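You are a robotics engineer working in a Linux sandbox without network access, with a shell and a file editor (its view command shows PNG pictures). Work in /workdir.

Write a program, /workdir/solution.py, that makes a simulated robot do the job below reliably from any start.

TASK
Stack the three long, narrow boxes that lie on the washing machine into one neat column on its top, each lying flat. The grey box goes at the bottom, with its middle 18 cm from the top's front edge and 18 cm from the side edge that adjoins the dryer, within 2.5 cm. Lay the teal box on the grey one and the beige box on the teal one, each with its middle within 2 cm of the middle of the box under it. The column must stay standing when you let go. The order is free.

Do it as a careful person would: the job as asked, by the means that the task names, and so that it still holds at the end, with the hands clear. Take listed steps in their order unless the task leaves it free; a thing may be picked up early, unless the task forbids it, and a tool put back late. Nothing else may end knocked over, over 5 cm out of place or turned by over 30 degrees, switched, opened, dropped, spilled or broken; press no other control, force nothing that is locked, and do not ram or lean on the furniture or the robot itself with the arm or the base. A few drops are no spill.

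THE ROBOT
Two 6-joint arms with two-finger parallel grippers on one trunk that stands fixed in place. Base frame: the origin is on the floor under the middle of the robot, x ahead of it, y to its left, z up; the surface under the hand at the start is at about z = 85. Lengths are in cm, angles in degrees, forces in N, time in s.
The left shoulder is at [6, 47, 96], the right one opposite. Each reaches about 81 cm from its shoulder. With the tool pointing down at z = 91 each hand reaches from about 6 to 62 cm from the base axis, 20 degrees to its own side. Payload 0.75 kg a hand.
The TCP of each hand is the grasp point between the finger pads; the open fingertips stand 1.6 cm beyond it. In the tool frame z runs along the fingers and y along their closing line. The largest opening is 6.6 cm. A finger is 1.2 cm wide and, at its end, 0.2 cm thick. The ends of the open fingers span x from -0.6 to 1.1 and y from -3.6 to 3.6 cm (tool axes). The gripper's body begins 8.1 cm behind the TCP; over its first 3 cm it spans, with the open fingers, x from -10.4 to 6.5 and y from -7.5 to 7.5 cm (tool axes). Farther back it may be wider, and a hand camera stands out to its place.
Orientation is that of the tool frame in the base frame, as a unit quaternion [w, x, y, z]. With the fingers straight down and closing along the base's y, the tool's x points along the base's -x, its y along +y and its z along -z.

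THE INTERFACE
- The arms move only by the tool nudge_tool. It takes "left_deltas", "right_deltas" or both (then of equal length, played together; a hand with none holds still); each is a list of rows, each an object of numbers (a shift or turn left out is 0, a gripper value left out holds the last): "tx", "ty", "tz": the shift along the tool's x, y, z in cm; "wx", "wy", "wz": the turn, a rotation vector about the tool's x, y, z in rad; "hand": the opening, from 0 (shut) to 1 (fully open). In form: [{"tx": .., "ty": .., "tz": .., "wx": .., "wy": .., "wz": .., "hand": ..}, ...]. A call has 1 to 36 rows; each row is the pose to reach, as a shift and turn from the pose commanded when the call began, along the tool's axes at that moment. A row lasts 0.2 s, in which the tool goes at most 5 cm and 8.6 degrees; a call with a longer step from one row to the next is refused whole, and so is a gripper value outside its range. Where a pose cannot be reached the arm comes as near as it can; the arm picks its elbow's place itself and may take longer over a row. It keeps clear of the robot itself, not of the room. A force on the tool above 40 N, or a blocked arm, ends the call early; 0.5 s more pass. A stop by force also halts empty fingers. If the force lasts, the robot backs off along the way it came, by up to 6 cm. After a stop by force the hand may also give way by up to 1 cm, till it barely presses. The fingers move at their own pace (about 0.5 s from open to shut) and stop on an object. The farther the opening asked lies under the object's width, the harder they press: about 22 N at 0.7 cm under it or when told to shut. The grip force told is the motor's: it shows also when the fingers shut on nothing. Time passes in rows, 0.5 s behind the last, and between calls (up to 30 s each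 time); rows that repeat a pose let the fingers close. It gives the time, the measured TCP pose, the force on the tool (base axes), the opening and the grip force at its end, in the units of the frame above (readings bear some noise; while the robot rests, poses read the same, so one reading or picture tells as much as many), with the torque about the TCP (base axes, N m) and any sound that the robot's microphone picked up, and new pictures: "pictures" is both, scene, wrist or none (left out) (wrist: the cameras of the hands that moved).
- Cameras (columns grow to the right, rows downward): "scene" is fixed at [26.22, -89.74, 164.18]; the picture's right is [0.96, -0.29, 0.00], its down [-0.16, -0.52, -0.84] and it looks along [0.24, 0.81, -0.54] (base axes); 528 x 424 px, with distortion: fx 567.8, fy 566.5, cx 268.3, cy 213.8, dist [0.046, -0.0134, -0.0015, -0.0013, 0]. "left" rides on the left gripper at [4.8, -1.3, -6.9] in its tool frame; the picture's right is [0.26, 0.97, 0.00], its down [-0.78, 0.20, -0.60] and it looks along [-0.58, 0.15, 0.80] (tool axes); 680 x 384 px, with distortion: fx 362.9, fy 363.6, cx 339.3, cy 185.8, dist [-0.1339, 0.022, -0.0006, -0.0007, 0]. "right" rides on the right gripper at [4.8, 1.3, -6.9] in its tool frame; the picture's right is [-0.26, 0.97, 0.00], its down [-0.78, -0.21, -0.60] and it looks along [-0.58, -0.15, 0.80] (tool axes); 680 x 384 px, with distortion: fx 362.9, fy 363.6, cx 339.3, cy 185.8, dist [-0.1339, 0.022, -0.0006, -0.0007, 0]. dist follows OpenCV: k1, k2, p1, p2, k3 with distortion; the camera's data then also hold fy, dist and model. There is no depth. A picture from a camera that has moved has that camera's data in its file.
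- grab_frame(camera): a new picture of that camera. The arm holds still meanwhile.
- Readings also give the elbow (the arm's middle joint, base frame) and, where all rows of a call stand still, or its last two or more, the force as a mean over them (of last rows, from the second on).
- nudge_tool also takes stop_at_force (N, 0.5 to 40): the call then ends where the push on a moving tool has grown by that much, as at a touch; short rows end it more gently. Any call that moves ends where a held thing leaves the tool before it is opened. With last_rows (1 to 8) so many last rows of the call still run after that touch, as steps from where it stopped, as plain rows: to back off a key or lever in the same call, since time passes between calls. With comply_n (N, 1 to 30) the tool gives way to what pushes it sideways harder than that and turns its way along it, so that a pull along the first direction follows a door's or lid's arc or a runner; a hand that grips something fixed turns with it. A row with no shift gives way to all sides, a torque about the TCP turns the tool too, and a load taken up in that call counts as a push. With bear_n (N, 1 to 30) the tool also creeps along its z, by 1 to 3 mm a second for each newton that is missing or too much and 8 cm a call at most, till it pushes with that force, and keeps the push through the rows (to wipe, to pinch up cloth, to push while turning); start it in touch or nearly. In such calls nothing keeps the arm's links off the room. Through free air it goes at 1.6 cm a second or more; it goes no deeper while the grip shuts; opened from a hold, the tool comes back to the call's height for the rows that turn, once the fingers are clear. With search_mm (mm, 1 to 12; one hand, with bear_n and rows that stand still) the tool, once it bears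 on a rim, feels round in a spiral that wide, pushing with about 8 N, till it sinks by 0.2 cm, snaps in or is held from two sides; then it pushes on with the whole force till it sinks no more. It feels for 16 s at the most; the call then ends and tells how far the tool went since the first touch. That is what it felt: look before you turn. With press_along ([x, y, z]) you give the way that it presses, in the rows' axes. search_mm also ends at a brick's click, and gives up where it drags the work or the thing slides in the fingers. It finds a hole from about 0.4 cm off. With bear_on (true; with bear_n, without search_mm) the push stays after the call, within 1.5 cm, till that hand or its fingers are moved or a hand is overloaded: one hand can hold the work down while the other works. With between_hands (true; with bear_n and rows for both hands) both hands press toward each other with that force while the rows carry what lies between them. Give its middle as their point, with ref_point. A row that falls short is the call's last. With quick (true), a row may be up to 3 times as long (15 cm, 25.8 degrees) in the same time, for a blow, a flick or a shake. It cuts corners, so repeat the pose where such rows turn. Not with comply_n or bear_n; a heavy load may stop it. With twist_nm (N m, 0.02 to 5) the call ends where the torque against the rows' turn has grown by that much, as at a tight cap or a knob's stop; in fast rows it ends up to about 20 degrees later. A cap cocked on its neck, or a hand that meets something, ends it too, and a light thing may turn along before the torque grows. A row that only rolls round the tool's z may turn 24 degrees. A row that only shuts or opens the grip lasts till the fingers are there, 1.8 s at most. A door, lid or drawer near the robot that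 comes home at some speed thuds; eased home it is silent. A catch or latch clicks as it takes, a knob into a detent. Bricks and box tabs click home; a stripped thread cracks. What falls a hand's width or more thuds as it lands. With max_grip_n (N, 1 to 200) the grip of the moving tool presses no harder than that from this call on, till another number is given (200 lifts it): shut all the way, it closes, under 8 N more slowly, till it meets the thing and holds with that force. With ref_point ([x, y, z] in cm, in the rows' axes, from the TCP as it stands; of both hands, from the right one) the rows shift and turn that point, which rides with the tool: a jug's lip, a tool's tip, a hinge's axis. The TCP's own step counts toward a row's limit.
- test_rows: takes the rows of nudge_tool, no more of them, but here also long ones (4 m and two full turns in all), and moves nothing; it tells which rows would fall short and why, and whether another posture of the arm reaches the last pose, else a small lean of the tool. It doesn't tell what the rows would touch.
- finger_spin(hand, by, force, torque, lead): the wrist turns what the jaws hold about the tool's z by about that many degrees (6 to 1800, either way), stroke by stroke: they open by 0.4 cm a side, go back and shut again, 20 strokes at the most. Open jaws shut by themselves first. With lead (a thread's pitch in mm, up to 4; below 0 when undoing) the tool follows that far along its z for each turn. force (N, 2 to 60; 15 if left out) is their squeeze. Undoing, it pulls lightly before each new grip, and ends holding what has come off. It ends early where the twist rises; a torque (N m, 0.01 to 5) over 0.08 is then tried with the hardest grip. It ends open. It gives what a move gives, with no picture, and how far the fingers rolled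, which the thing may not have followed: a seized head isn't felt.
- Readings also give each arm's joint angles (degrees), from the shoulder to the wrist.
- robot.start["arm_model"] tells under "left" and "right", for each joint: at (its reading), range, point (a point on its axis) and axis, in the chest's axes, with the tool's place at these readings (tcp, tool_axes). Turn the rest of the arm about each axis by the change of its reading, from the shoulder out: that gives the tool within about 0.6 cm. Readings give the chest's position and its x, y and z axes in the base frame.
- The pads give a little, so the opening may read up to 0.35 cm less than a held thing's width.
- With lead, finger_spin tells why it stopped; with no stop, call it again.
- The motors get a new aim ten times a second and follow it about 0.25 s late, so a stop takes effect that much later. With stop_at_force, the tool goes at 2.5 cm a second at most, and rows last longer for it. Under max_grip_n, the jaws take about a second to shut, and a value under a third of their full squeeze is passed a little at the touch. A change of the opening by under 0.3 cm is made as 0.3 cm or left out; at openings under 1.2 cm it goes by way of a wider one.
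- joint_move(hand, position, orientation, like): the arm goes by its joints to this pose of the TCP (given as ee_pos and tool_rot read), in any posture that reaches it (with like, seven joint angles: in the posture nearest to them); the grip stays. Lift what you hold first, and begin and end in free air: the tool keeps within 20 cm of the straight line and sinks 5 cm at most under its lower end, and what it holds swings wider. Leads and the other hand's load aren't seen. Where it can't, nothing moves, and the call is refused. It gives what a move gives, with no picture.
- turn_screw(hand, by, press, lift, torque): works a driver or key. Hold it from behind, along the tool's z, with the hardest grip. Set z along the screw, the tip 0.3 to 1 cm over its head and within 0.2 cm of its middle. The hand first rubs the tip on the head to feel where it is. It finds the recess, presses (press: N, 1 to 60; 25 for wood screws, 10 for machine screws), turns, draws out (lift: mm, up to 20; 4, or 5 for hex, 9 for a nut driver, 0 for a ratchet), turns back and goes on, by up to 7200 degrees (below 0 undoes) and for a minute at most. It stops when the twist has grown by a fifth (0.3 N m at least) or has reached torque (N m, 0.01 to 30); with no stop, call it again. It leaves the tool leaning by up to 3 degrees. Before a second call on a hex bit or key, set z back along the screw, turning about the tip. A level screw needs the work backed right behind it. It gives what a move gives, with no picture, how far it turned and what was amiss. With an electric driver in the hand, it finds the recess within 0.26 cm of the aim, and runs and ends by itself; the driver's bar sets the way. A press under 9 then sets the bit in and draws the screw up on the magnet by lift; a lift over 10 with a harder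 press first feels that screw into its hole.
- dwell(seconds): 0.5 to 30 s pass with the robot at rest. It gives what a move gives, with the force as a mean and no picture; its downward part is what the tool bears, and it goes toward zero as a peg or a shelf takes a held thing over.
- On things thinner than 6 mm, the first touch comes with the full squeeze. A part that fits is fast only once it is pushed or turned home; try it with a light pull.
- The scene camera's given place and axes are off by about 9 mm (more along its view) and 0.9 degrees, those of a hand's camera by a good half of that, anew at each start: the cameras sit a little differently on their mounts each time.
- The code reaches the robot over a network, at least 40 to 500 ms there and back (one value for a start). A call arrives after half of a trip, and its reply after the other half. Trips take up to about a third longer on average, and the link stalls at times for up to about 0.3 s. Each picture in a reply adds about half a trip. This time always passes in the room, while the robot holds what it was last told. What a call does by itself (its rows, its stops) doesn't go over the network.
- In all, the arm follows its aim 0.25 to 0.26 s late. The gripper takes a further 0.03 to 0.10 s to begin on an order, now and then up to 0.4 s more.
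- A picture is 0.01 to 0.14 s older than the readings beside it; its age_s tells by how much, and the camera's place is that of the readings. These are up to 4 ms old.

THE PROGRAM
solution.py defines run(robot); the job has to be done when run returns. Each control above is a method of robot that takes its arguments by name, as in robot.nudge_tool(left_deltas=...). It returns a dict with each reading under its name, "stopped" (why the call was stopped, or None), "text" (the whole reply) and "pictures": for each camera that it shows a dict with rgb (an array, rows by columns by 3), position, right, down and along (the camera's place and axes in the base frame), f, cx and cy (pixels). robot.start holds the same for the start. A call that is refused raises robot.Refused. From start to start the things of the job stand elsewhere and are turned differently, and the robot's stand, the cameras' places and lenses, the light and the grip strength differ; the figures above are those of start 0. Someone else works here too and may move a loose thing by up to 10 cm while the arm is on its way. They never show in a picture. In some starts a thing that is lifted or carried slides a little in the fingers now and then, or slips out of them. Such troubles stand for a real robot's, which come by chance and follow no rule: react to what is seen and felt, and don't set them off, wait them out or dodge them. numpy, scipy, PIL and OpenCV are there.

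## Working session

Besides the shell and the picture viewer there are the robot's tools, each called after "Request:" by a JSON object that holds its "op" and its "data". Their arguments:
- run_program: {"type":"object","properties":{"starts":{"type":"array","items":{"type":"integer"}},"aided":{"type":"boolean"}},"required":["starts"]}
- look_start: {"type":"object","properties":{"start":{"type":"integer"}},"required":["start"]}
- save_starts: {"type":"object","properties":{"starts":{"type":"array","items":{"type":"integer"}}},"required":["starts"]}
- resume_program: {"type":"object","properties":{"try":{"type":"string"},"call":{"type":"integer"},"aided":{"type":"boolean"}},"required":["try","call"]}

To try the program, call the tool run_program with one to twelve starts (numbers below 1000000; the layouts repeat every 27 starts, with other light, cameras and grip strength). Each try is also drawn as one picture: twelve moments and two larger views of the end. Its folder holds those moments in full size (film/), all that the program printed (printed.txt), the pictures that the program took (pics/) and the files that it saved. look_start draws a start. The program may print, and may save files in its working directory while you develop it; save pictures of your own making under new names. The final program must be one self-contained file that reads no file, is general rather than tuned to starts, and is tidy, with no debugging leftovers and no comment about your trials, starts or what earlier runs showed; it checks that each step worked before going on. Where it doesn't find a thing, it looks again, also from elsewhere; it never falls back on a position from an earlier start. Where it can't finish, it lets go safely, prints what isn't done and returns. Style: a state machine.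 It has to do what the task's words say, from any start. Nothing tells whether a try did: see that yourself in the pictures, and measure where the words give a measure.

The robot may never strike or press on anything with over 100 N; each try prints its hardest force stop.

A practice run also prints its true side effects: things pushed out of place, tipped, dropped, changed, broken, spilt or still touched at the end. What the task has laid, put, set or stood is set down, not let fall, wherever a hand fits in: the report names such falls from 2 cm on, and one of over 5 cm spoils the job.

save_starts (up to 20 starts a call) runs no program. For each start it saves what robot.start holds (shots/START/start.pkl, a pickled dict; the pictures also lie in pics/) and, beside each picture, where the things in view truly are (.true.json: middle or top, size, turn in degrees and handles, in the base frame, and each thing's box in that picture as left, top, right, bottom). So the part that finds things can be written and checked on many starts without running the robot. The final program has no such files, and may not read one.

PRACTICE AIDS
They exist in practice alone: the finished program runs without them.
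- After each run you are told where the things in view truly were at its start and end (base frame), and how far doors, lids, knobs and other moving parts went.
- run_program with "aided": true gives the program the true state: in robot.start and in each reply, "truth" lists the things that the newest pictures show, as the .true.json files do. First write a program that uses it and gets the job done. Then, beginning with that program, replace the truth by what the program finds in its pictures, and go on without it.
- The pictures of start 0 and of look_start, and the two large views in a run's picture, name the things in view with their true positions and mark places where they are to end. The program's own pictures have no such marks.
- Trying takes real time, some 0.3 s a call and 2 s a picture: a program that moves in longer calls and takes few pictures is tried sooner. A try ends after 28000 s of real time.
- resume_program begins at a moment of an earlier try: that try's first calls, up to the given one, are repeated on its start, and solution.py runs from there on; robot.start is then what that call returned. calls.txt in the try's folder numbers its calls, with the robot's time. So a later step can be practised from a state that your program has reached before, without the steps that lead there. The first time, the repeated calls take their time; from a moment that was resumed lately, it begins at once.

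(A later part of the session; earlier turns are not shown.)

```bash
cd /workdir; cat src/p2_see.py
```

```text
# --------------------------------------------------------------------------- edge models

def edge_samples(start, end, face, outward, count):
    """Rows of (point, direction, normal of the face, way out of the face) along an edge."""
    points = start + np.outer(np.linspace(0.08, 0.92, count), end - start)
    return np.stack(np.broadcast_arrays(points, unit(end - start), face, outward), axis=1)


def cuboid_samples(half, faces, spacing):
    rows = []
    for face in faces:
        for outward in (*np.eye(3), *-np.eye(3)):
            if face @ outward == 0:
                along = np.cross(face, outward) * half
                middle = (face + outward) * half
                count = max(6, int(2 * np.linalg.norm(along) / spacing))
                rows.append(edge_samples(middle - along, middle + along, face, outward, count))
    return np.concatenate(rows)


def finger_corners(opening):
    """The outline of each finger as the hand's camera sees it, in the tool frame."""
    one = FINGER_OUTLINE + [0.0, (opening - FULL_OPENING) / 2, 0.0]
    return one, one * [1, -1, 1]


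def finger_samples(opening):
    rows = []
    for corners in finger_corners(opening):
        for start, end in zip(corners, corners[1:]):
            outward = unit((start + end) / 2 - corners.mean(axis=0))
            rows.append(edge_samples(start, end, UP, outward, 14))
    return np.concatenate(rows)


BOX_SAMPLES = cuboid_samples(BOX_HALF, (*np.eye(3), *-np.eye(3)), 1.0)
TOP_SAMPLES = cuboid_samples(TOP_HALF, (UP,), 1.5)


class Placed:
    """Something whose pose is estimated: `prior` and `sigma` tell what is expected of it."""

    def __init__(self, pose, sigma):
        self.expect(pose, sigma)

    def expect(self, pose, sigma):
        self.pose = self.prior = pose
        self.sigma = sigma


class Body(Placed):
    """A thing with straight edges; its name is that of the colour map in which it stands out."""

    def __init__(self, name, samples, pose, sigma):
        super().__init__(pose, sigma)
        self.name, self.samples = name, samples
        self.is_box = name in ORDER

    def hides(self, eye, points):
        """Which of the points lie behind this box, seen from the eye."""
        half = BOX_HALF + [0.3, 0.3, -0.15]
        start = to_local(self.pose, eye)
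        ray = to_local(self.pose, points) - start + 1e-9
        a, b = (-half - start) / ray, (half - start) / ray
        enter, leave = np.minimum(a, b).max(axis=1), np.maximum(a, b).min(axis=1)
        return (enter < leave) & (enter < 1.0) & (leave > 0.0)


# --------------------------------------------------------------------------- pictures

Outline = namedtuple("Outline", "index points pixels normals")
Edges = namedtuple("Edges", "index points slopes offsets found")


def camera_pose(picture):
    axes = np.array([picture["right"], picture["down"], picture["along"]]).T
    return frame(Rotation.from_matrix(axes).as_matrix(), picture["position"])


class View(Placed):
    """A picture with its camera, its colour maps and the pixels that the robot blocks."""

    def __init__(self, name, picture, pose, sigma):
        super().__init__(pose, sigma)
        self.name = name
        self.reported = camera_pose(picture)
        self.focal = np.array([picture["f"], picture.get("fy", picture["f"])])
        self.centre = np.array([picture["cx"], picture["cy"]])
        self.distortion = picture.get("dist", np.zeros(5))
        self.rgb = cv2.GaussianBlur(np.asarray(picture["rgb"], np.float32), (0, 0), 0.8)
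        self.blocked = np.zeros(self.rgb.shape[:2], np.uint8)
        self.maps = {}

    def project(self, points):
        """Pixels of the points; those behind the camera land far outside the picture."""
        local = to_local(self.pose, points)
        depth = np.maximum(local[..., 2], 1e-3)
        x, y = np.clip(local[..., 0] / depth, -4, 4), np.clip(local[..., 1] / depth, -4, 4)
        k1, k2, p1, p2, k3 = self.distortion
        r2 = np.minimum(x * x + y * y, 2.0)
        radial = 1 + r2 * (k1 + r2 * (k2 + r2 * k3))
        bent = (x * radial + 2 * p1 * x * y + p2 * (r2 + 2 * x * x),
                y * radial + 2 * p2 * x * y + p1 * (r2 + 2 * y * y))
        return np.stack(bent, axis=-1) * self.focal + self.centre

    @staticmethod
    def read(image, pixels, outside=0):
        """The image's values at a two-dimensional array of pixels."""
        return cv2.remap(image, pixels.astype(np.float32), None, cv2.INTER_LINEAR,
                         borderMode=cv2.BORDER_CONSTANT, borderValue=outside)

    def is_free(self, pixels):
        return self.read(self.blocked, pixels, outside=255) == 0

    def block_spheres(self, spheres):
        depths = to_local(self.pose, spheres[:, :3])[:, 2]
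        for pixel, depth, radius in zip(self.project(spheres[:, :3]), depths, spheres[:, 3]):
            if depth > 2 * radius:
                size = int(self.focal[0] * radius / depth)
                cv2.circle(self.blocked, tuple(map(int, pixel)), size, 255, -1)

    def block_fingers(self, tool, opening):
        for corners in finger_corners(opening):
            upper, tip_a, tip_b, lower = self.project(transform(tool, corners))
            wedge = np.array([tip_a + 900 * unit(upper - tip_a), tip_a,
                              tip_b, tip_b + 900 * unit(lower - tip_b)]).astype(np.int32)
            cv2.fillPoly(self.blocked, [wedge], 255)
            cv2.polylines(self.blocked, [wedge], True, 255, 11)

    def white(self, points):
        """The colour of the machine's top: that of the brighter ones among the points."""
        pixels = self.project(points)
        colours = self.read(self.rgb, pixels)[self.is_free(pixels)]
        if len(colours) < 100:
            colours = self.rgb[::4, ::4].reshape(-1, 3)
        brightness = colours.sum(axis=1)
        low, high = np.percentile(brightness, [70, 92])
        return np.median(colours[(brightness >= low) & (brightness <= high)], axis=0)

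    def make_maps(self, white):
        """For each kind of thing, a map that drops by one or more across its outline."""
        red, green, blue = np.log((self.rgb + 10) / (white + 10)).astype(np.float32).transpose(2, 0, 1)
        teal = ramp(green - red, 0.1, 0.4)
        beige = ramp(red - blue, 0.15, 0.38)
        neutral = (1 - teal) * (1 - ramp(red - blue, 0.22, 0.38))
        self.maps = {"teal": teal, "beige": beige, "grey": neutral * np.clip(-green, 0, 2) / 0.3,
                     "top": blue / 0.12, "fingers": np.clip(-green, 0.5, 1.6) / 0.4}
        self.likeness = {"teal": teal, "beige": beige, "top": ramp(blue, -0.25, -0.1),
                         "grey": neutral * ramp(-green, 0.12, 0.3) * (1 - ramp(-green, 1.3, 1.7))}

    def outline(self, body, bodies):
        """The samples on a body's silhouette that no other box hides."""
        rows = body.samples @ body.pose[:3, :3].T
        points, eye = rows[:, 0] + body.pose[:3, 3], self.pose[:3, 3]
        keep = to_local(self.pose, points)[:, 2] > 1.0
        if body.is_box:
            facing = np.einsum("nk,njk->nj", eye - points, rows[:, 2:])
            keep &= (facing[:, 0] > 0) & (facing[:, 1] <= 0)
        for other in bodies:
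            if other.is_box and other.name != body.name:
                keep &= ~other.hides(eye, points)
        index = np.flatnonzero(keep)
        rows, points = rows[index], points[index]
        pixels = self.project(points)
        normals = unit(self.project(points + 0.05 * rows[:, 1]) - pixels)[:, ::-1] * [1, -1]
        outward = self.project(points + 0.05 * rows[:, 3]) - pixels
        return Outline(index, points, pixels, normals * np.sign((normals * outward).sum(axis=1))[:, None])

    def contrast(self, name, pixels, normals, width):
        """How well the samples of each trial outline part the thing from its surroundings."""
        inner, outer = pixels - width * normals, pixels + width * normals
        drop = self.read(self.maps[name], inner) - self.read(self.maps[name], outer)
        return np.where(self.is_free(inner) & self.is_free(outer), np.clip(drop, -0.3, 1.0), 0.4)

    def edges(self, body, bodies, radius):
        """The body's edges in the picture, within the radius (pixels) of where they are expected."""
        index, points, pixels, normals = self.outline(body, bodies)
        if not len(index):
            return Edges(index, points, points, np.zeros(0), np.zeros(0, bool))
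        steps = np.arange(-radius - 2.0, radius + 2.01, 0.5)
        lines = pixels[:, None] + steps[:, None] * normals[:, None]
        colours, feature = self.read(self.rgb, lines), self.read(self.maps[body.name], lines)
        gate = np.clip(feature[:, :-6] - feature[:, 6:], 0.0, 0.4) / 0.4
        response = gate * np.linalg.norm(colours[:, 4:-2] - colours[:, 2:-4], axis=2)
        peak = response[:, 1:-1].argmax(axis=1) + 1
        before, best, after = (response[np.arange(len(peak)), peak + k] for k in (-1, 0, 1))
        found = (best >= before) & (best >= after) & (best > 2.5)
        fraction = 0.25 * (before - after) / np.minimum(before - 2 * best + after, -1e-6)
        offsets = np.where(found, steps[peak + 3] + fraction, 0.0)
        slopes = np.stack([((self.project(points + 0.01 * axis) - pixels) * normals).sum(axis=1) / 0.01
                           for axis in np.eye(3)], axis=1)
        free = self.is_free(lines).all(axis=1)
        return Edges(index[free], points[free], slopes[free], offsets[free], found[free])


# --------------------------------------------------------------------------- fitting

Support = namedtuple("Support", "found visible")


def align(mover, views, bodies, others, widths=(12, 10, 8, 6, 5, 4, 3, 2), trials=400):
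    """Search the pose of one view or body around its prior, from coarse to fine."""
    random = np.random.default_rng(0)
    mean, covariance = np.zeros(6), np.diag(mover.sigma ** 2)
    for width in widths:
        mover.pose = displaced(mover.prior, mean)
        steps = random.multivariate_normal(mean, covariance, trials)
        turns = turn(steps[:, 3:]) @ turn(mean[3:]).T
        origin, origins = mover.pose[:3, 3], mover.prior[:3, 3] + steps[:, None, :3]
        scores = -((steps / mover.sigma) ** 2).sum(axis=1)
        for view in views:
            for body in bodies:
                _, points, _, normals = view.outline(body, others)
                if not len(points):
                    continue
                if mover is view:
                    points = (points - origins) @ turns + origin
                else:
                    points = (points - origin) @ turns.transpose(0, 2, 1) + origins
                scores += view.contrast(body.name, view.project(points), normals, width).sum(axis=1)
        best = steps[np.argsort(-scores)[:trials // 14]]
        mean = best.mean(axis=0)
        covariance = 1.6 * np.cov(best.T) + np.diag((0.02 * mover.sigma) ** 2)
    mover.pose = displaced(mover.prior, mean)


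def refine(movers, views, bodies, others, radii=(3, 2, 2)):
    """Adjust the movers' poses together till the bodies' outlines lie on the pictures' edges."""
    weights = np.concatenate([mover.sigma ** -2.0 for mover in movers])
    for radius in radii:
        blocks, offsets = [np.zeros((0, len(weights)))], [np.zeros(0)]
        for view in views:
            for body in bodies:
                edges = view.edges(body, others, radius)
                points, slopes = edges.points[edges.found], edges.slopes[edges.found]
                block = np.zeros((len(points), len(movers), 6))
                for k, mover in enumerate(movers):
                    if mover is view or mover is body:
                        rows = np.c_[slopes, np.cross(points - mover.pose[:3, 3], slopes)]
                        block[:, k] = rows if mover is body else -rows
                blocks.append(block.reshape(len(points), len(weights)))
                offsets.append(edges.offsets[edges.found])
        slopes, offsets = np.concatenate(blocks), np.concatenate(offsets)
        strayed = np.concatenate([displacement(mover.prior, mover.pose) for mover in movers])
        step = np.zeros(len(weights))
        for _ in range(4):
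            weighted = slopes.T * (0.4 / (1 + (offsets - slopes @ step) ** 2))
            information = weighted @ slopes + np.diag(weights)
            step = np.linalg.solve(information, weighted @ offsets - weights * strayed)
        for mover, part in zip(movers, step.reshape(-1, 6)):
            mover.pose = displaced(mover.pose, part)
    for mover, part in zip(movers, np.sqrt(np.diag(np.linalg.inv(information))).reshape(-1, 6)):
        mover.doubt = part


def support(body, views, others, chosen=None):
    """How many of the body's visible samples (of the chosen ones, if given) lie on an edge."""
    found = visible = 0
    for view in views:
        edges = view.edges(body, others, 2)
        counted = np.ones(len(edges.index), bool) if chosen is None else chosen[edges.index]
        found += int((edges.found & (np.abs(edges.offsets) < 1.5) & counted).sum())
        visible += int(counted.sum())
    return Support(found, visible)


def confirms(seen, share, count):
    return seen.found >= max(count, share * seen.visible)


CELL = 0.5
GRID = np.stack(np.meshgrid(np.arange(10, 100, CELL), np.arange(-60, 70, CELL), [0.0], indexing="ij"),
                axis=-1)[:, :, 0]


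def likeness_at(name, views, points):
    """How much the points look like the named thing, averaged over the views that show them."""
    total, count = 0.003, 0.01
    for view in views:
        pixels = view.project(points)
        free = view.is_free(pixels)
        total, count = total + free * view.read(view.likeness[name], pixels), count + free
    return (total / count).astype(np.float32)


def box_kernel(yaw):
    """A filter that answers to a box's upper face with something else around it."""
    axis = np.arange(-20, 20.1, CELL)
    cells = np.stack(np.meshgrid(axis, axis, [0.0], indexing="ij"), axis=-1)[:, :, 0]
    along, across, _ = np.abs(cells @ turn(yaw * UP)).transpose(2, 0, 1)
    inside = (along < BOX_HALF[0]) & (across < BOX_HALF[1] - 0.3)
    sides = (along < BOX_HALF[0]) & (np.abs(across - BOX_HALF[1] - 1.8) < 1.3)
    ends = (np.abs(along - BOX_HALF[0] - 1.8) < 1.3) & (across < BOX_HALF[1])
    return (inside / inside.sum() - 0.6 * sides / sides.sum() - 0.3 * ends / ends.sum()).astype(np.float32)


YAWS = np.arange(-88, 90, 4) * DEG
KERNELS = [box_kernel(yaw) for yaw in YAWS]


def search_box(name, views, level, count):
    """The likeliest places of a box that lies flat at this level."""
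    likeness = likeness_at(name, views, GRID + (level_z(level) + BOX_HALF[2]) * UP)
    answers = np.array([cv2.filter2D(likeness, -1, kernel) for kernel in KERNELS])
    poses = []
    while len(poses) < count and answers.max() > 0.25:
        k, i, j = np.unravel_index(answers.argmax(), answers.shape)
        poses.append(flat_pose(*GRID[i, j, :2], level_z(level), YAWS[k]))
        answers[:, box_distance(poses[-1], GRID, 2) < 1.0] = 0.0
    return poses
```

```bash
cd /workdir; cat dev/geo.py dev/show.py dev/explib.py dev/e3.py dev/t1.py
```

```text
import pickle, json, numpy as np, cv2
from scipy.spatial.transform import Rotation as Rot
NAMES={'foil box':'grey','cling wrap box':'teal','baking paper box':'beige'}
def load_start(s):
    d=pickle.load(open(f'/workdir/shots/{s}/start.pkl','rb')); th={}
    for s2 in [x for x in range(s%27,200,27)]:
        for c in ['scene','left','right']:
            try:
                for t in json.load(open(f'/workdir/shots/{s2}/pics/000_{c}.true.json'))['things']: th[t['name']]=t
            except FileNotFoundError: pass
    return d,th
def corner_of(th):
    if 'washing machine top' in th:
        t=th['washing machine top']['top']; return np.array([t[0]-27.5,t[1]-30])
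    t=th['tumble dryer water tank']['centre']; return np.array([t[0]-31.8+27,t[1]+29.2-15])
def proj(pic,X,R=None,p=None):
    if R is None: R=np.array([pic['right'],pic['down'],pic['along']]); p=np.array(pic['position'])
    c=(X-p)@R.T; z=c[...,2]; x=c[...,0]/np.maximum(z,1e-3); y=c[...,1]/np.maximum(z,1e-3)
    k1,k2,p1,p2,k3=pic['dist']; r2=np.minimum(x*x+y*y,3); d=1+k1*r2+k2*r2*r2
    return np.stack([pic['f']*(x*d+2*p1*x*y+p2*(r2+2*x*x))+pic['cx'],pic['fy']*(y*d+p1*(r2+2*y*y)+2*p2*x*y)+pic['cy']],-1),z
def wire(im,pic,A,B,col,k=1,R=None,p=None):
    X=A+(B-A)*np.linspace(0,1,60)[:,None]; uv,z=proj(pic,X,R,p); ok=(z>1)&(np.abs(uv).max(1)<1500)
    if ok.sum()>1: cv2.polylines(im,[np.round(((uv[ok]+.5)*k-.5)*16).astype(np.int32)],False,col,1,cv2.LINE_AA,4)
def wirebox(im,pic,c,Rb,half,col,k=1,R=None,p=None):
    for ax in range(3):
        for a in (-1,1):
            for b in (-1,1):
                v=np.zeros(3); v[(ax+1)%3]=a; v[(ax+2)%3]=b; e=np.eye(3)[ax]
                wire(im,pic,c+Rb@((v-e)*half),c+Rb@((v+e)*half),col,k,R,p)
def overlay(pic,th,k=1,R=None,p=None):
    im=cv2.resize(pic['rgb'][:,:,::-1].copy(),None,fx=k,fy=k,interpolation=cv2.INTER_CUBIC)
    for n in NAMES:
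        if n in th: wirebox(im,pic,np.array(th[n]['centre']),Rot.from_euler('z',th[n]['yaw'],degrees=True).as_matrix(),np.array([15.5,2.5,2.5]),(0,0,255),k,R,p)
    c=corner_of(th); wirebox(im,pic,np.r_[c+[27.5,30],85],np.eye(3),np.array([27.5,30,0]),(255,0,0),k,R,p)
    return im
import pickle, sys, numpy as np, cv2
def tile(ims, cols, out, scale=1.0):
    H=max(i.shape[0] for i in ims); W=max(i.shape[1] for i in ims)
    ims=[cv2.copyMakeBorder(i,0,H-i.shape[0],0,W-i.shape[1],0) for i in ims]
    while len(ims)%cols: ims.append(np.zeros_like(ims[0]))
    m=np.vstack([np.hstack(ims[i:i+cols]) for i in range(0,len(ims),cols)])
    cv2.imwrite(out,cv2.resize(m,None,fx=scale,fy=scale,interpolation=cv2.INTER_AREA))
if __name__=='__main__':
    log=pickle.load(open(sys.argv[1]+'/log.pkl','rb')); ims=[]
    for k in sys.argv[2:]:
        i=int(k[:-1]); c={'l':'left','r':'right','s':'scene'}[k[-1]]
        im=log[i][1]['pictures'][c]['rgb'][:,:,::-1].copy(); cv2.putText(im,k+' '+log[i][0],(5,20),0,0.7,(0,0,255),2); ims.append(im)
    tile(ims,3,'z.png',0.85)
import pickle, numpy as np
from scipy.spatial.transform import Rotation as Rot
DOWN = np.diag([-1.0, 1.0, -1.0])
def toolR(yaw=0, pitch=0, roll=0):
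    return Rot.from_euler('ZXY', [yaw, roll, -pitch], degrees=True).as_matrix() @ DOWN
def quatR(q): return Rot.from_quat([q[1], q[2], q[3], q[0]]).as_matrix()
class Rig:
    def __init__(s, robot):
        s.r = robot; s.last = robot.start; s.log = [('start', robot.start, None)]
        s.cmd = {h: s.meas(h) for h in ('left', 'right')}
        s.truth = {}
        s.note(robot.start)
    def note(s, rep):
        t = rep.get('truth')
        if t:
            for x in (t['things'] if isinstance(t, dict) else t): s.truth[x['name']] = x
    def meas(s, h): return np.array(s.last[h + '_ee_pos']), quatR(s.last[h + '_tool_rot'])
    def rec(s, tag, rep):
        s.note(rep)
        if 'left_ee_pos' in rep or 'right_ee_pos' in rep: s.last = {**s.last, **rep}
        s.log.append((tag, rep, dict(s.cmd)))
    def go(s, h, p, R, tag='', hand=None, step=3.0, hold=1, **kw):
        p = np.array(p, float); p0, R0 = s.cmd[h]
        d = R0.T @ (p - p0); w = Rot.from_matrix(R0.T @ R).as_rotvec()
        n = int(max(1, np.ceil(np.linalg.norm(d) / step), np.ceil(np.degrees(np.linalg.norm(w)) / 6)))
        rows = []
        for k in list(range(1, n + 1)) + [n] * hold:
            r = dict(zip(('tx', 'ty', 'tz', 'wx', 'wy', 'wz'), map(float, np.r_[d, w] * k / n)))
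            if hand is not None: r['hand'] = hand
            rows.append(r)
        rep = s.r.nudge_tool(**{h + '_deltas': rows}, **kw)
        s.cmd[h] = (p, R)
        s.rec(tag, rep)
        pm, Rm = s.meas(h)
        print(len(s.log) - 1, tag, h, 't', rep['clock'], 'cmd', p.round(2), 'err', (pm - p).round(2), 'rot', np.degrees(Rot.from_matrix(Rm @ R.T).as_rotvec()).round(1),
              'F', rep[h + '_ft_force'], 'open', rep[h + '_opening'], 'gf', rep[h + '_gripper_force'], 'stop', rep['stopped'])
        if rep['stopped']: print(rep['text']); s.cmd[h] = s.meas(h)
        return rep
    def save(s): pickle.dump(s.log, open('log.pkl', 'wb'))
def trial(g, h, name, off, pitch, force, roll=0, depth=1.3):
    t = g.truth[name]; c = np.array(t['centre']); yaw = t['yaw']
    R = toolR(yaw, pitch, roll); ax = np.array([np.cos(np.radians(yaw)), np.sin(np.radians(yaw)), 0])
    p = c - off * ax + [0, 0, 2.5 - depth]
    print('== trial', name, off, pitch, force, roll)
    g.go(h, p + [0, 0, 9], R, 'hi')
    g.go(h, p + [0, 0, 5], R, 'hover')
    q = p + (g.cmd[h][0] - g.meas(h)[0])
    g.go(h, q, R, 'down', step=1.5)
    g.go(h, q, R, 'grip', hand=0.0, max_grip_n=force, hold=5, pictures='wrist'); print('   ', g.truth[name])
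    g.go(h, q + [0, 0, 8], R, 'lift', step=1.5, pictures='wrist'); print('   ', g.truth[name])
    g.go(h, q + [-2, 0, 8], R, 'mv', step=2)
    g.go(h, q + [0, 0, 8], R, 'mv', step=2, hold=15, pictures='scene'); print('   ', g.truth[name])
    g.go(h, q + [0, 0, -0.2], R, 'set', step=1)
    g.go(h, q + [0, 0, -0.2], R, 'open', hand=1.0, hold=3)
    g.go(h, q + [0, 0, 10], R, 'up', pictures='wrist'); print('   ', g.truth[name])
def run(robot):
    g = Rig(robot)
    try:
        g.go('right', [22, -22, 114], toolR(20, 0), 'over')
        trial(g, 'left', 'foil box', 1, 30, 15)
        trial(g, 'left', 'foil box', 2, 30, 15)
        trial(g, 'left', 'foil box', 2, 20, 15, depth=2.5)
        trial(g, 'left', 'baking paper box', 1, 30, 15)
        trial(g, 'left', 'baking paper box', 2, 30, 200)
        trial(g, 'left', 'baking paper box', -1.5, 30, 15)
        g.go('left', [25, 30, 114], toolR(-10, 0), 'over')
        trial(g, 'right', 'cling wrap box', 1, 34, 15)
        trial(g, 'right', 'cling wrap box', 0, 34, 8)
        g.go('right', [22, -15, 114], toolR(20, 0), 'over', pictures='both')
    finally:
        g.save()
import sys,time
exec(open('../src/p1_base.py').read()); exec(open('../src/p2_see.py').read())
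from geo import NAMES, corner_of, load_start
import pickle
def tool_of(rep,h):
    q=rep[h+'_tool_rot']; return frame(Rotation.from_quat(np.r_[q[1:],q[0]]).as_matrix(),rep[h+'_ee_pos'])
AHEAD=GRID[40:130:3,80:200:3]+TOP_Z*UP
def calib(rep,h):
    tool=tool_of(rep,h); pic=rep['pictures'][h]; nominal=np.linalg.inv(tool)@camera_pose(pic)
    v=View(h,pic,camera_pose(pic),FIXED); w=v.white(AHEAD); v.make_maps(w)
    v.expect(nominal,spread(0.45,0.3*DEG)); f=Body('fingers',finger_samples(rep[h+'_opening']),np.eye(4),FIXED)
    align(v,[v],[f],[],widths=(16,12,10,8,6,4,3,2)); refine([v],[v],[f],[])
    return v.pose,nominal,support(f,[v],[]),w
if __name__=='__main__':
    P,D,M=pickle.load(open('fing.pkl','rb')); E=[];S=[]
    for s in range(40):
        d,th=load_start(s)
        for k,h in enumerate(['left','right']):
            m,n,sup,w=calib(d,h); e=m[:3,3]-M[h][:3]-D[2*s+k,:3]; E.append(e); S.append(sup.found/sup.visible)
            if np.abs(e).max()>0.15 or S[-1]<0.75: print(s,h,e.round(2),sup)
    print(np.mean(E,0),np.std(E,0),np.percentile(S,[0,10,50]))
    for run in ['004_start0']:
        log=pickle.load(open(f'../runs/{run}/log.pkl','rb')); th={}; cal={h:calib(log[0][1],h) for h in ['left','right']}
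        for i,(tag,rep,_) in enumerate(log):
            for t in rep.get('truth',[]): th[t['name']]=t
            for h in ['left','right']:
                if h not in rep.get('pictures',{}) or h+'_ee_pos' not in rep or any(th[n]['tilt'] for n in NAMES): continue
                mount,nom,_,w=cal[h]; tool=tool_of(rep,h); t0=time.time()
                v=View(h,rep['pictures'][h],tool@mount,spread(0.6,2.2*DEG)); v.block_fingers(tool,rep[h+'_opening']); v.make_maps(w)
                B=[Body(NAMES[n],BOX_SAMPLES,flat_pose(*th[n]['centre'],th[n]['yaw']*DEG),FIXED) for n in NAMES]+[Body('top',TOP_SAMPLES,flat_pose(*(corner_of(th)+[27.5,30]),85,0),FIXED)]
                align(v,[v],B,B); refine([v],[v],B,B); true=v.pose@np.linalg.inv(mount); e=displacement(tool,true)
                print(i,tag,h,tool[:3,3].round(0),e[:3].round(2),(e[3:]/DEG).round(1),[tuple(support(b,[v],B)) for b in B],'%.2fs'%(time.time()-t0))
```

```bash
cd /workdir; cat runs/006_start0/printed.txt | cut -c1-200 | head -120; cat start0/pics/000_scene.json; python3 - <<'E'
import pickle
d=pickle.load(open('shots/0/start.pkl','rb'))
print(d.keys()); print(d['arm_model']); print({k:v for k,v in d['pictures']['left'].items() if k!='rgb'})
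E
```

```text
1 over right t 2.3 cmd [ 22. -22. 114.] err [-0.13  0.23 -0.22] rot [ 0.2 -0.1  0. ] F [5.8, 11.8, 6.2] open 6.61 gf 0.1 stop None
== trial foil box 1 30 15 0
2 hi left t 5.7 cmd [54.2 26.7 97.7] err [-0.46  0.16  0.12] rot [-0.2  0.5 -0.1] F [-10.6, 4.7, 0.2] open 6.61 gf 0.0 stop None
3 hover left t 7.2 cmd [54.2 26.7 93.7] err [0.13 0.11 0.54] rot [-0.3 -0.3 -0.1] F [2.7, -1.9, 8.1] open 6.61 gf 0.1 stop None
4 down left t 9.1 cmd [54.07 26.59 88.16] err [0.13 0.05 0.76] rot [-0.4 -0.3  0.1] F [4.3, -1.6, 6.4] open 6.61 gf 0.1 stop None
5 grip left t 11.8 cmd [54.07 26.59 88.16] err [0.15 0.05 0.67] rot [-0.3 -0.5  0.3] F [-2.7, 1.7, 4.7] open 4.9 gf 12.6 stop None
    {'name': 'foil box', 'centre': [55.2, 26.4, 87.5], 'size': [31.0, 5.0, 5.0], 'yaw': 0.0, 'tilt': 0, 'foot_top_z': [85.0, 90.0]}
6 lift left t 14.3 cmd [54.07 26.59 96.16] err [-0.46  0.26 -2.74] rot [ 1.   2.9 -0.2] F [-1.3, 0.0, -13.2] open 4.9 gf 12.8 stop None
    {'name': 'foil box', 'centre': [54.6, 26.6, 92.0], 'size': [31.0, 5.0, 5.0], 'yaw': -1.0, 'tilt': 1, 'foot_top_z': [89.3, 94.8]}
7 mv left t 15.8 cmd [52.07 26.59 96.16] err [ 0.17  0.16 -2.03] rot [0.7 2.3 0.2] F [19.2, -10.6, -2.7] open 4.9 gf 12.3 stop None
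8 mv left t 19.9 cmd [54.07 26.59 96.16] err [-0.3   0.08 -0.45] rot [-0.3  0.6  0.1] F [-13.3, 7.3, -4.3] open 4.9 gf 12.0 stop None
    {'name': 'foil box', 'centre': [54.8, 26.4, 94.4], 'size': [31.0, 5.0, 5.0], 'yaw': -1.0, 'tilt': 2, 'foot_top_z': [91.4, 97.3]}
9 set left t 23.1 cmd [54.07 26.59 87.96] err [ 0.17 -0.16  0.85] rot [-0.6 -0.5  0.2] F [2.1, -1.1, 10.1] open 4.9 gf 12.5 stop None
10 open left t 25.8 cmd [54.07 26.59 87.96] err [ 0.25 -0.07  0.9 ] rot [-0.5 -0.9  0.5] F [3.0, -0.9, 0.8] open 6.58 gf 0.0 stop None
11 up left t 27.7 cmd [54.07 26.59 98.16] err [-0.39  0.06 -2.07] rot [ 0.8  2.3 -0.2] F [-1.8, 1.1, -9.8] open 6.58 gf 0.1 stop None
    {'name': 'foil box', 'centre': [55.3, 26.2, 87.5], 'size': [31.0, 5.0, 5.0], 'yaw': -1.0, 'tilt': 0, 'foot_top_z': [85.0, 90.0]}
== trial foil box 2 30 15 0
12 hi left t 29.3 cmd [53.3  26.23 97.7 ] err [ 0.04  0.16 -1.46] rot [0.4 1.8 0.1] F [18.5, -9.6, 0.5] open 6.58 gf 0.1 stop None
13 hover left t 30.8 cmd [53.3  26.23 93.7 ] err [ 0.22 -0.07  0.6 ] rot [-0.6 -0.3  0. ] F [4.1, -1.3, 6.8] open 6.58 gf 0.0 stop None
14 down left t 32.7 cmd [53.08 26.31 88.1 ] err [ 0.22 -0.11  0.56] rot [-0.5 -0.3 -0.1] F [4.0, -1.4, 6.4] open 6.58 gf 0.1 stop None
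15 grip left t 35.4 cmd [53.08 26.31 88.1 ] err [ 0.26 -0.08  0.51] rot [-0.4 -0.6  0.3] F [5.6, -3.2, 8.6] open 4.93 gf 13.2 stop None
    {'name': 'foil box', 'centre': [55.3, 25.9, 87.5], 'size': [31.0, 5.0, 5.0], 'yaw': -1.0, 'tilt': 0, 'foot_top_z': [85.0, 90.0]}
16 lift left t 38.0 cmd [53.08 26.31 96.1 ] err [-0.37  0.13 -2.46] rot [ 1.   2.8 -0.2] F [-1.0, -0.5, -12.9] open 4.9 gf 12.6 stop None
    {'name': 'foil box', 'centre': [54.7, 26.2, 92.5], 'size': [31.0, 5.0, 5.0], 'yaw': -2.0, 'tilt': 1, 'foot_top_z': [89.7, 95.3]}
17 mv left t 39.5 cmd [51.08 26.31 96.1 ] err [ 0.22  0.15 -1.71] rot [0.8 2.3 0. ] F [19.1, -10.2, -1.7] open 4.9 gf 12.7 stop None
18 mv left t 43.6 cmd [53.08 26.31 96.1 ] err [-0.33  0.23 -0.12] rot [-0.3  0.6 -0.1] F [-13.2, 6.9, -4.8] open 4.9 gf 12.2 stop None
    {'name': 'foil box', 'centre': [54.7, 26.3, 94.9], 'size': [31.0, 5.0, 5.0], 'yaw': -2.0, 'tilt': 1, 'foot_top_z': [92.0, 97.8]}
19 set left t 46.7 cmd [53.08 26.31 87.9 ] err [ 0.2  -0.07  0.68] rot [-0.5 -0.3  0.2] F [2.4, -0.7, 8.8] open 4.9 gf 12.1 stop None
20 open left t 49.9 cmd [53.08 26.31 87.9 ] err [0.25 0.01 0.73] rot [-0.3 -0.6  0.4] F [1.8, -0.5, 0.7] open 6.61 gf 0.1 stop None
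21 up left t 51.8 cmd [53.08 26.31 98.1 ] err [-0.22  0.05 -1.9 ] rot [ 0.6  2.3 -0. ] F [-1.2, 0.5, -9.9] open 6.61 gf 0.1 stop None
    {'name': 'foil box', 'centre': [55.2, 25.9, 87.5], 'size': [31.0, 5.0, 5.0], 'yaw': -1.0, 'tilt': 0, 'foot_top_z': [85.0, 90.0]}
== trial foil box 2 20 15 0
22 hi left t 53.5 cmd [53.2  25.93 96.5 ] err [-0.29 -0.06  0.04] rot [-0.3  0.2 -0.2] F [-18.4, 8.6, -4.3] open 6.61 gf 0.1 stop None
23 hover left t 55.0 cmd [53.2  25.93 92.5 ] err [ 0.1  -0.27  0.56] rot [-0.6 -0.3 -0.3] F [4.0, -1.8, 7.6] open 6.61 gf 0.0 stop None
24 down left t 57.0 cmd [53.1  26.21 86.94] err [ 0.12 -0.27  0.6 ] rot [-0.5 -0.2 -0.4] F [3.4, -1.1, 5.6] open 6.61 gf 0.0 stop None
25 grip left t 59.7 cmd [53.1  26.21 86.94] err [ 0.14 -0.19  0.51] rot [-0.5 -0.3 -0. ] F [3.4, -2.4, 7.3] open 4.9 gf 13.9 stop None
    {'name': 'foil box', 'centre': [55.2, 25.8, 87.5], 'size': [31.0, 5.0, 5.0], 'yaw': -1.0, 'tilt': 0, 'foot_top_z': [85.0, 90.0]}
26 lift left t 62.2 cmd [53.1  26.21 94.94] err [-0.32  0.21 -2.45] rot [1.1 2.9 0. ] F [0.4, -0.4, -13.0] open 4.9 gf 13.8 stop None
    {'name': 'foil box', 'centre': [54.8, 26.2, 92.5], 'size': [31.0, 5.0, 5.0], 'yaw': -2.0, 'tilt': 1, 'foot_top_z': [89.7, 95.3]}
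27 mv left t 63.7 cmd [51.1  26.21 94.94] err [ 0.05  0.35 -1.82] rot [0.9 2.4 0.2] F [20.8, -10.6, -2.0] open 4.9 gf 13.8 stop None
28 mv left t 67.8 cmd [53.1  26.21 94.94] err [-0.37  0.21 -0.22] rot [-0.2  0.5  0. ] F [-15.8, 6.8, -5.2] open 4.9 gf 13.5 stop None
    {'name': 'foil box', 'centre': [54.8, 26.2, 94.8], 'size': [31.0, 5.0, 5.0], 'yaw': -2.0, 'tilt': 1, 'foot_top_z': [91.9, 97.6]}
29 set left t 71.0 cmd [53.1  26.21 86.74] err [ 0.21 -0.1   0.7 ] rot [-0.4 -0.3  0.1] F [2.9, -2.2, 9.2] open 4.9 gf 14.0 stop None
30 open left t 73.8 cmd [53.1  26.21 86.74] err [ 0.25 -0.06  0.72] rot [-0.3 -0.5  0.1] F [-0.2, 0.9, 0.5] open 6.58 gf 0.1 stop None
31 up left t 75.8 cmd [53.1  26.21 96.94] err [-0.49  0.19 -1.96] rot [0.6 2.2 0.1] F [-2.7, 1.8, -9.3] open 6.58 gf 0.0 stop None
    {'name': 'foil box', 'centre': [55.3, 25.9, 87.5], 'size': [31.0, 5.0, 5.0], 'yaw': -2.0, 'tilt': 0, 'foot_top_z': [85.0, 90.0]}
== trial baking paper box 1 30 15 0
32 hi left t 78.3 cmd [49.2 11.5 97.7] err [-0.29  0.23  0.11] rot [-0.1  0.5  0.1] F [-14.0, 17.3, -4.3] open 6.58 gf 0.0 stop None
33 hover left t 79.8 cmd [49.2 11.5 93.7] err [ 0.11 -0.21  0.49] rot [-0.5 -0.   0.1] F [3.0, -4.3, 6.2] open 6.58 gf 0.1 stop None
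34 down left t 81.7 cmd [49.09 11.71 88.21] err [ 0.2  -0.4   0.71] rot [-0.4 -0.1  0. ] F [3.4, -3.6, 6.5] open 6.58 gf 0.1 stop None
35 grip left t 84.5 cmd [49.09 11.71 88.21] err [ 0.24 -0.34  0.64] rot [-0.1 -0.3  0.1] F [0.5, -0.4, 7.3] open 4.9 gf 12.6 stop None
    {'name': 'baking paper box', 'centre': [50.2, 11.1, 87.5], 'size': [31.0, 5.0, 5.0], 'yaw': 0.0, 'tilt': 0, 'foot_top_z': [85.0, 90.0]}
36 lift left t 87.0 cmd [49.09 11.71 96.21] err [-0.29  0.2  -2.89] rot [2.3 2.2 0.2] F [-0.7, 2.3, -12.6] open 4.9 gf 12.7 stop None
    {'name': 'baking paper box', 'centre': [49.7, 11.7, 92.0], 'size': [31.0, 5.0, 5.0], 'yaw': -1.0, 'tilt': 2, 'foot_top_z': [89.3, 94.7]}
37 mv left t 88.5 cmd [47.09 11.71 96.21] err [-0.16  0.14 -2.18] rot [2.1 1.9 0.3] F [17.1, -18.6, -2.8] open 4.9 gf 12.7 stop None
38 mv left t 92.6 cmd [49.09 11.71 96.21] err [-0.36  0.15 -0.19] rot [0.2 0.6 0.2] F [-13.6, 12.5, -4.5] open 4.9 gf 11.8 stop None
    {'name': 'baking paper box', 'centre': [49.7, 11.6, 94.7], 'size': [31.0, 5.0, 5.0], 'yaw': -1.0, 'tilt': 1, 'foot_top_z': [91.9, 97.6]}
39 set left t 95.8 cmd [49.09 11.71 88.01] err [ 0.14 -0.18  0.78] rot [-0.6 -0.4 -0. ] F [0.4, -2.4, 10.0] open 4.9 gf 12.3 stop None
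40 open left t 98.5 cmd [49.09 11.71 88.01] err [ 0.19 -0.16  0.81] rot [-0.5 -0.7 -0. ] F [-0.3, 1.6, -0.1] open 6.58 gf 0.1 stop None
41 up left t 100.4 cmd [49.09 11.71 98.21] err [-0.17  0.18 -2.3 ] rot [2.  1.8 0.1] F [-1.5, 1.3, -9.7] open 6.58 gf 0.1 stop None
    {'name': 'baking paper box', 'centre': [50.1, 11.2, 87.5], 'size': [31.0, 5.0, 5.0], 'yaw': -1.0, 'tilt': 0, 'foot_top_z': [85.0, 90.0]}
== trial baking paper box 2 30 200 0
42 hi left t 102.0 cmd [48.1  11.23 97.7 ] err [ 0.12  0.1  -1.67] rot [1.5 1.4 0.2] F [16.8, -19.7, 1.8] open 6.58 gf 0.1 stop None
43 hover left t 103.5 cmd [48.1  11.23 93.7 ] err [ 0.12 -0.03  0.54] rot [-0.1  0.1  0. ] F [4.8, -6.5, 5.9] open 6.58 gf 0.1 stop None
44 down left t 105.4 cmd [47.98 11.27 88.16] err [ 0.25 -0.04  0.74] rot [-0.4 -0.2  0.2] F [2.8, -4.0, 6.1] open 6.58 gf 0.1 stop None
45 grip left t 107.7 cmd [47.98 11.27 88.16] err [ 0.3  -0.02  0.7 ] rot [-0.3 -0.6  0.3] F [3.3, -4.1, 8.7] open 4.73 gf 19.8 stop None
    {'name': 'baking paper box', 'centre': [50.2, 10.9, 87.5], 'size': [31.0, 5.0, 5.0], 'yaw': -1.0, 'tilt': 0, 'foot_top_z': [85.0, 90.0]}
46 lift left t 110.2 cmd [47.98 11.27 96.16] err [-0.24  0.3  -2.79] rot [2.3 2.2 0.3] F [-0.6, 1.1, -12.4] open 4.7 gf 19.7 stop None
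    {'name': 'baking paper box', 'centre': [49.6, 11.4, 92.0], 'size': [31.0, 5.0, 5.0], 'yaw': -1.0, 'tilt': 3, 'foot_top_z': [89.1, 94.9]}
47 mv left t 111.8 cmd [45.98 11.27 96.16] err [-0.07  0.16 -1.98] rot [1.9 1.9 0.1] F [17.1, -18.3, -2.9] open 4.7 gf 19.9 stop None
48 mv left t 115.9 cmd [47.98 11.27 96.16] err [-0.48  0.31 -0.51] rot [0.6 0.6 0.1] F [-10.6, 10.7, -5.1] open 4.7 gf 19.6 stop None
    {'name': 'baking paper box', 'centre': [49.4, 11.3, 94.3], 'size': [31.0, 5.0, 5.0], 'yaw': -1.0, 'tilt': 1, 'foot_top_z': [91.7, 97.0]}
49 set left t 119.1 cmd [47.98 11.27 87.96] err [ 0.07 -0.04  0.86] rot [-0.5 -0.5  0. ] F [0.8, -3.7, 10.8] open 4.67 gf 19.3 stop None
50 open left t 121.8 cmd [47.98 11.27 87.96] err [ 0.12 -0.03  0.89] rot [-0.5 -0.8  0.2] F [0.4, 0.8, -0.6] open 6.58 gf 0.0 stop None
51 up left t 123.8 cmd [47.98 11.27 98.16] err [-0.16  0.15 -1.98] rot [1.8 1.5 0.1] F [-1.7, 0.7, -10.2] open 6.58 gf 0.0 stop None
    {'name': 'baking paper box', 'centre': [50.0, 10.9, 87.5], 'size': [31.0, 5.0, 5.0], 'yaw': -2.0, 'tilt': 0, 'foot_top_z': [85.0, 90.0]}
== trial baking paper box -1.5 30 15 0
52 hi left t 125.5 cmd [51.5  10.85 97.7 ] err [-0.25 -0.03  0.34] rot [ 0.1  0.1 -0.1] F [-17.2, 17.9, -6.3] open 6.58 gf 0.0 stop None
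53 hover left t 127.0 cmd [51.5  10.85 93.7 ] err [-0.08 -0.21  0.78] rot [-0.4 -0.3 -0.2] F [4.0, -4.1, 6.5] open 6.58 gf 0.0 stop None
54 down left t 128.9 cmd [51.58 11.06 87.92] err [ 0.16 -0.18  0.61] rot [-0.2 -0.3 -0.2] F [2.1, -3.4, 6.8] open 6.58 gf 0.1 stop None
55 grip left t 131.6 cmd [51.58 11.06 87.92] err [ 0.24 -0.11  0.44] rot [-0.2 -0.4 -0.2] F [-0.2, 1.3, 5.5] open 4.73 gf 14.5 stop None
    {'name': 'baking paper box', 'centre': [50.0, 10.7, 87.5], 'size': [31.0, 5.0, 5.0], 'yaw': -2.0, 'tilt': 0, 'foot_top_z': [85.0, 90.0]}
56 lift left t 134.2 cmd [51.58 11.06 95.92] err [-0.35  0.27 -3.26] rot [2.2 2.5 0.2] F [-0.8, 0.9, -12.1] open 4.73 gf 14.2 stop None
    {'name': 'baking paper box', 'centre': [49.4, 11.2, 91.8], 'size': [31.0, 5.0, 5.0], 'yaw': -2.0, 'tilt': 2, 'foot_top_z': [88.9, 94.8]}
57 mv left t 135.7 cmd [49.58 11.06 95.92] err [-0.01  0.17 -2.52] rot [1.7 2.1 0.2] F [19.0, -19.9, -2.8] open 4.73 gf 13.6 stop None
58 mv left t 139.8 cmd [51.58 11.06 95.92] err [-0.36 -0.08 -0.64] rot [0.3 0.5 0.2] F [-13.9, 15.3, -4.5] open 4.73 gf 13.4 stop None
    {'name': 'baking paper box', 'centre': [49.4, 10.8, 94.4], 'size': [31.0, 5.0, 5.0], 'yaw': -2.0, 'tilt': 1, 'foot_top_z': [91.6, 97.2]}
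59 set left t 142.9 cmd [51.58 11.06 87.72] err [-0.02 -0.35  0.63] rot [-0.4 -0.1  0.1] F [2.6, -4.8, 8.0] open 4.73 gf 13.6 stop None
60 open left t 145.7 cmd [51.58 11.06 87.72] err [ 0.01 -0.34  0.65] rot [-0.3 -0.3  0. ] F [0.3, 2.2, -1.1] open 6.61 gf 0.1 stop None
61 up left t 147.6 cmd [51.58 11.06 97.92] err [-0.11  0.08 -2.4 ] rot [1.8 1.8 0.1] F [-2.0, 1.1, -9.3] open 6.61 gf 0.0 stop None
    {'name': 'baking paper box', 'centre': [49.7, 10.5, 87.5], 'size': [31.0, 5.0, 5.0], 'yaw': -2.0, 'tilt': 0, 'foot_top_z': [85.0, 90.0]}
62 over left t 151.5 cmd [ 25.  30. 114.] err [ 0.31 -0.3   0.05] rot [0.  0.  0.1] F [9.1, -9.8, 8.7] open 6.61 gf 0.0 stop None
== trial cling wrap box 1 34 15 0
63 hi right t 155.1 cmd [48.9 -8.2 97.7] err [-0.12 -0.1   0.3 ] rot [0.3 0.6 0.2] F [-12.7, -14.6, -1.6] open 6.61 gf 0.1 stop None
64 hover right t 156.6 cmd [48.9 -8.2 93.7] err [-0.02 -0.08  0.83] rot [0.8 0.1 0. ] F [1.6, 3.4, 5.9] open 6.61 gf 0.0 stop None
65 down right t 158.5 cmd [48.92 -8.12 87.87] err [0.16 0.1  0.68] rot [ 0.9  0.  -0.2] F [2.0, 2.3, 5.0] open 6.61 gf 0.0 stop None
66 grip right t 161.2 cmd [48.92 -8.12 87.87] err [0.19 0.07 0.53] rot [ 0.7 -0.2 -0.4] F [-0.2, -1.9, 4.2] open 4.96 gf 13.5 stop None
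    {'name': 'cling wrap box', 'centre': [49.9, -7.9, 87.5], 'size': [31.0, 5.0, 5.0], 'yaw': 0.0, 'tilt': 0, 'foot_top_z': [85.0, 90.0]}
67 lift right t 163.7 cmd [48.92 -8.12 95.87] err [-0.18 -0.17 -2.58] rot [-1.9  2.   0. ] F [0.9, -0.6, -11.8] open 4.93 gf 12.3 stop None
    {'name': 'cling wrap box', 'centre': [49.6, -8.1, 92.4], 'size': [31.0, 5.0, 5.0], 'yaw': 0.0, 'tilt': 2, 'foot_top_z': [89.7, 95.2]}
68 mv right t 165.2 cmd [46.92 -8.12 95.87] err [-0.04 -0.02 -1.88] rot [-1.7  1.8 -0. ] F [14.7, 19.1, -3.1] open 4.93 gf 12.6 stop None
69 mv right t 169.3 cmd [48.92 -8.12 95.87] err [-0.37  0.03 -0.03] rot [-0.1  0.5  0.2] F [-10.0, -12.1, -4.8] open 4.93 gf 11.8 stop None
    {'name': 'cling wrap box', 'centre': [49.4, -8.0, 95.0], 'size': [31.0, 5.0, 5.0], 'yaw': 0.0, 'tilt': 1, 'foot_top_z': [92.3, 97.7]}
70 set right t 172.4 cmd [48.92 -8.12 87.67] err [-0.05  0.19  0.73] rot [ 0.5 -0.2  0. ] F [1.9, 4.6, 6.9] open 4.93 gf 12.2 stop None
71 open right t 175.2 cmd [48.92 -8.12 87.67] err [-0.07  0.2   0.7 ] rot [ 0.6 -0.1  0.1] F [-1.1, 0.2, 0.8] open 6.61 gf 0.1 stop None
72 up right t 177.1 cmd [48.92 -8.12 97.87] err [-0.23 -0.06 -1.98] rot [-1.2  1.2 -0. ] F [-0.6, -0.5, -8.5] open 6.61 gf 0.1 stop None
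    {'name': 'cling wrap box', 'centre': [49.7, -7.8, 87.5], 'size': [31.0, 5.0, 5.0], 'yaw': 0.0, 'tilt': 0, 'foot_top_z': [85.0, 90.0]}
== trial cling wrap box 0 34 8 0
73 hi right t 178.7 cmd [49.7 -7.8 97.7] err [-0.3   0.08 -0.17] rot [0.3 0.2 0.1] F [-11.0, -13.5, -4.3] open 6.61 gf 0.0 stop None
74 hover right t 180.2 cmd [49.7 -7.8 93.7] err [-0.21  0.13  0.67] rot [ 0.8 -0.2  0. ] F [0.2, 2.5, 5.4] open 6.61 gf 0.0 stop None
75 down right t 182.1 cmd [49.91 -7.93 88.03] err [-0.04  0.27  0.66] rot [ 0.8 -0.2  0. ] F [0.7, 2.0, 4.7] open 6.61 gf 0.1 stop None
76 grip right t 185.4 cmd [49.91 -7.93 88.03] err [-0.    0.16  0.54] rot [ 0.7  0.  -0. ] F [-1.6, -2.3, 4.1] open 5.02 gf 6.5 stop None
    {'name': 'cling wrap box', 'centre': [49.7, -7.6, 87.5], 'size': [31.0, 5.0, 5.0], 'yaw': 0.0, 'tilt': 0, 'foot_top_z': [85.0, 90.0]}
77 lift right t 188.0 cmd [49.91 -7.93 96.03] err [-0.21 -0.13 -2.57] rot [-1.7  2.1 -0. ] F [1.9, 3.3, -11.0] open 4.99 gf 6.3 stop None
    {'name': 'cling wrap box', 'centre': [49.5, -7.9, 92.4], 'size': [31.0, 5.0, 5.0], 'yaw': -1.0, 'tilt': 2, 'foot_top_z': [89.5, 95.3]}
78 mv right t 189.5 cmd [47.91 -7.93 96.03] err [-0.03 -0.1  -2.07] rot [-1.6  2.  -0.4] F [17.1, 19.6, -2.7] open 4.99 gf 6.2 stop None
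79 mv right t 193.6 cmd [49.91 -7.93 96.03] err [-0.36 -0.06 -0.06] rot [0.1 0.5 0. ] F [-11.0, -12.5, -5.3] open 4.99 gf 6.5 stop None
    {'name': 'cling wrap box', 'centre': [49.4, -7.8, 94.9], 'size': [31.0, 5.0, 5.0], 'yaw': 0.0, 'tilt': 1, 'foot_top_z': [92.3, 97.6]}
80 set right t 196.7 cmd [49.91 -7.93 87.83] err [-0.    0.12  0.7 ] rot [ 0.6 -0.3 -0.1] F [2.2, 4.2, 7.9] open 4.99 gf 6.3 stop None
81 open right t 199.5 cmd [49.91 -7.93 87.83] err [0.05 0.1  0.76] rot [ 0.6 -0.6 -0.1] F [6.7, 7.2, 2.0] open 6.58 gf 0.1 stop None
{"position": [26.22, -89.74, 164.18], "right": [0.9572, -0.2896, 0.0], "down": [-0.1558, -0.515, -0.8429], "along": [0.2441, 0.8068, -0.5381], "f": 567.8, "cx": 268.3, "cy": 213.8, "fy": 566.5, "dist": [0.046, -0.0134, -0.0015, -0.0013, 0], "model": "radial", "age_s": 0.08}dict_keys(['stopped', 'text', 'clock', 'left_ee_pos', 'left_tool_rot', 'left_ft_force', 'left_wrist_torque', 'left_opening', 'left_gripper_force', 'left_joint angles', 'left_elbow', 'right_ee_pos', 'right_tool_rot', 'right_ft_force', 'right_wrist_torque', 'right_opening', 'right_gripper_force', 'right_joint angles', 'right_elbow', 'chest position', 'chest axes', 'pictures', 'arm_model'])
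{'left': {'at': [48.95, -2.16, 0.0, 77.71, -0.01, 105.03, 48.79], 'range': [[-175.0, 175.0], [-104.0, 70.0], [0.0, 0.0], [2.0, 178.0], [-175.0, 175.0], [-105.0, 126.0], [-175.0, 175.0]], 'point': [[6.0, 47.0, -4.8], [6.0, 47.0, 0.0], [6.0, 47.0, 0.0], [9.16, 43.37, 30.2], [21.88, 28.76, 35.19], [28.24, 21.46, 37.69], [28.17, 21.54, 27.22]], 'axis': [[0.0, 0.0, -1.0], [0.7542, 0.6567, 0.0], [0.0, 0.0, 0.0], [0.7542, 0.6567, 0.0], [-0.6359, 0.7303, -0.2496], [0.7541, 0.6567, 0.0001], [0.0065, -0.0076, 1.0]], 'slides': [False, False, False, False, False, False, False], 'tcp': [28.12, 21.61, 17.72], 'tool_axes': [[-1.0, 0.0021, 0.0057], [0.0021, 1.0, 0.0076], [-0.0057, 0.0076, -1.0]]}, 'right': {'at': [61.36, 23.94, 0.0, 54.3, 0.07, 102.61, 61.29], 'range': [[-175.0, 175.0], [-104.0, 70.0], [0.0, 0.0], [2.0, 178.0], [-175.0, 175.0], [-105.0, 126.0], [-175.0, 175.0]], 'point': [[6.0, -47.0, -4.81], [6.0, -47.0, 0.0], [6.0, -47.0, 0.0], [14.44, -31.54, 25.0], [23.83, -14.36, 29.08], [28.52, -5.76, 31.12], [28.44, -5.89, 20.65]], 'axis': [[0.0, 0.0, 1.0], [-0.8776, 0.4793, 0.0], [0.0, 0.0, 0.0], [-0.8776, 0.4793, 0.0], [0.4693, 0.8592, 0.2039], [-0.8777, 0.4791, 0.0012], [-0.0081, -0.0124, -0.9999]], 'slides': [False, False, False, False, False, False, False], 'tcp': [28.37, -6.01, 11.15], 'tool_axes': [[-1.0, -0.0007, 0.0073], [-0.0008, 0.9999, -0.0124], [-0.0073, -0.0124, -0.9999]]}}
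{'position': array([ 23.36,  20.39, 120.71]), 'right': array([-0.2544,  0.967 ,  0.0092]), 'down': array([0.7795, 0.1993, 0.5938]), 'along': array([ 0.5724,  0.1583, -0.8046]), 'f': 362.9, 'cx': 339.3, 'cy': 185.8, 'fy': 363.6, 'dist': array([-0.1339,  0.022 , -0.0006, -0.0007,  0.    ]), 'model': 'radial', 'age_s': 0.04}
```

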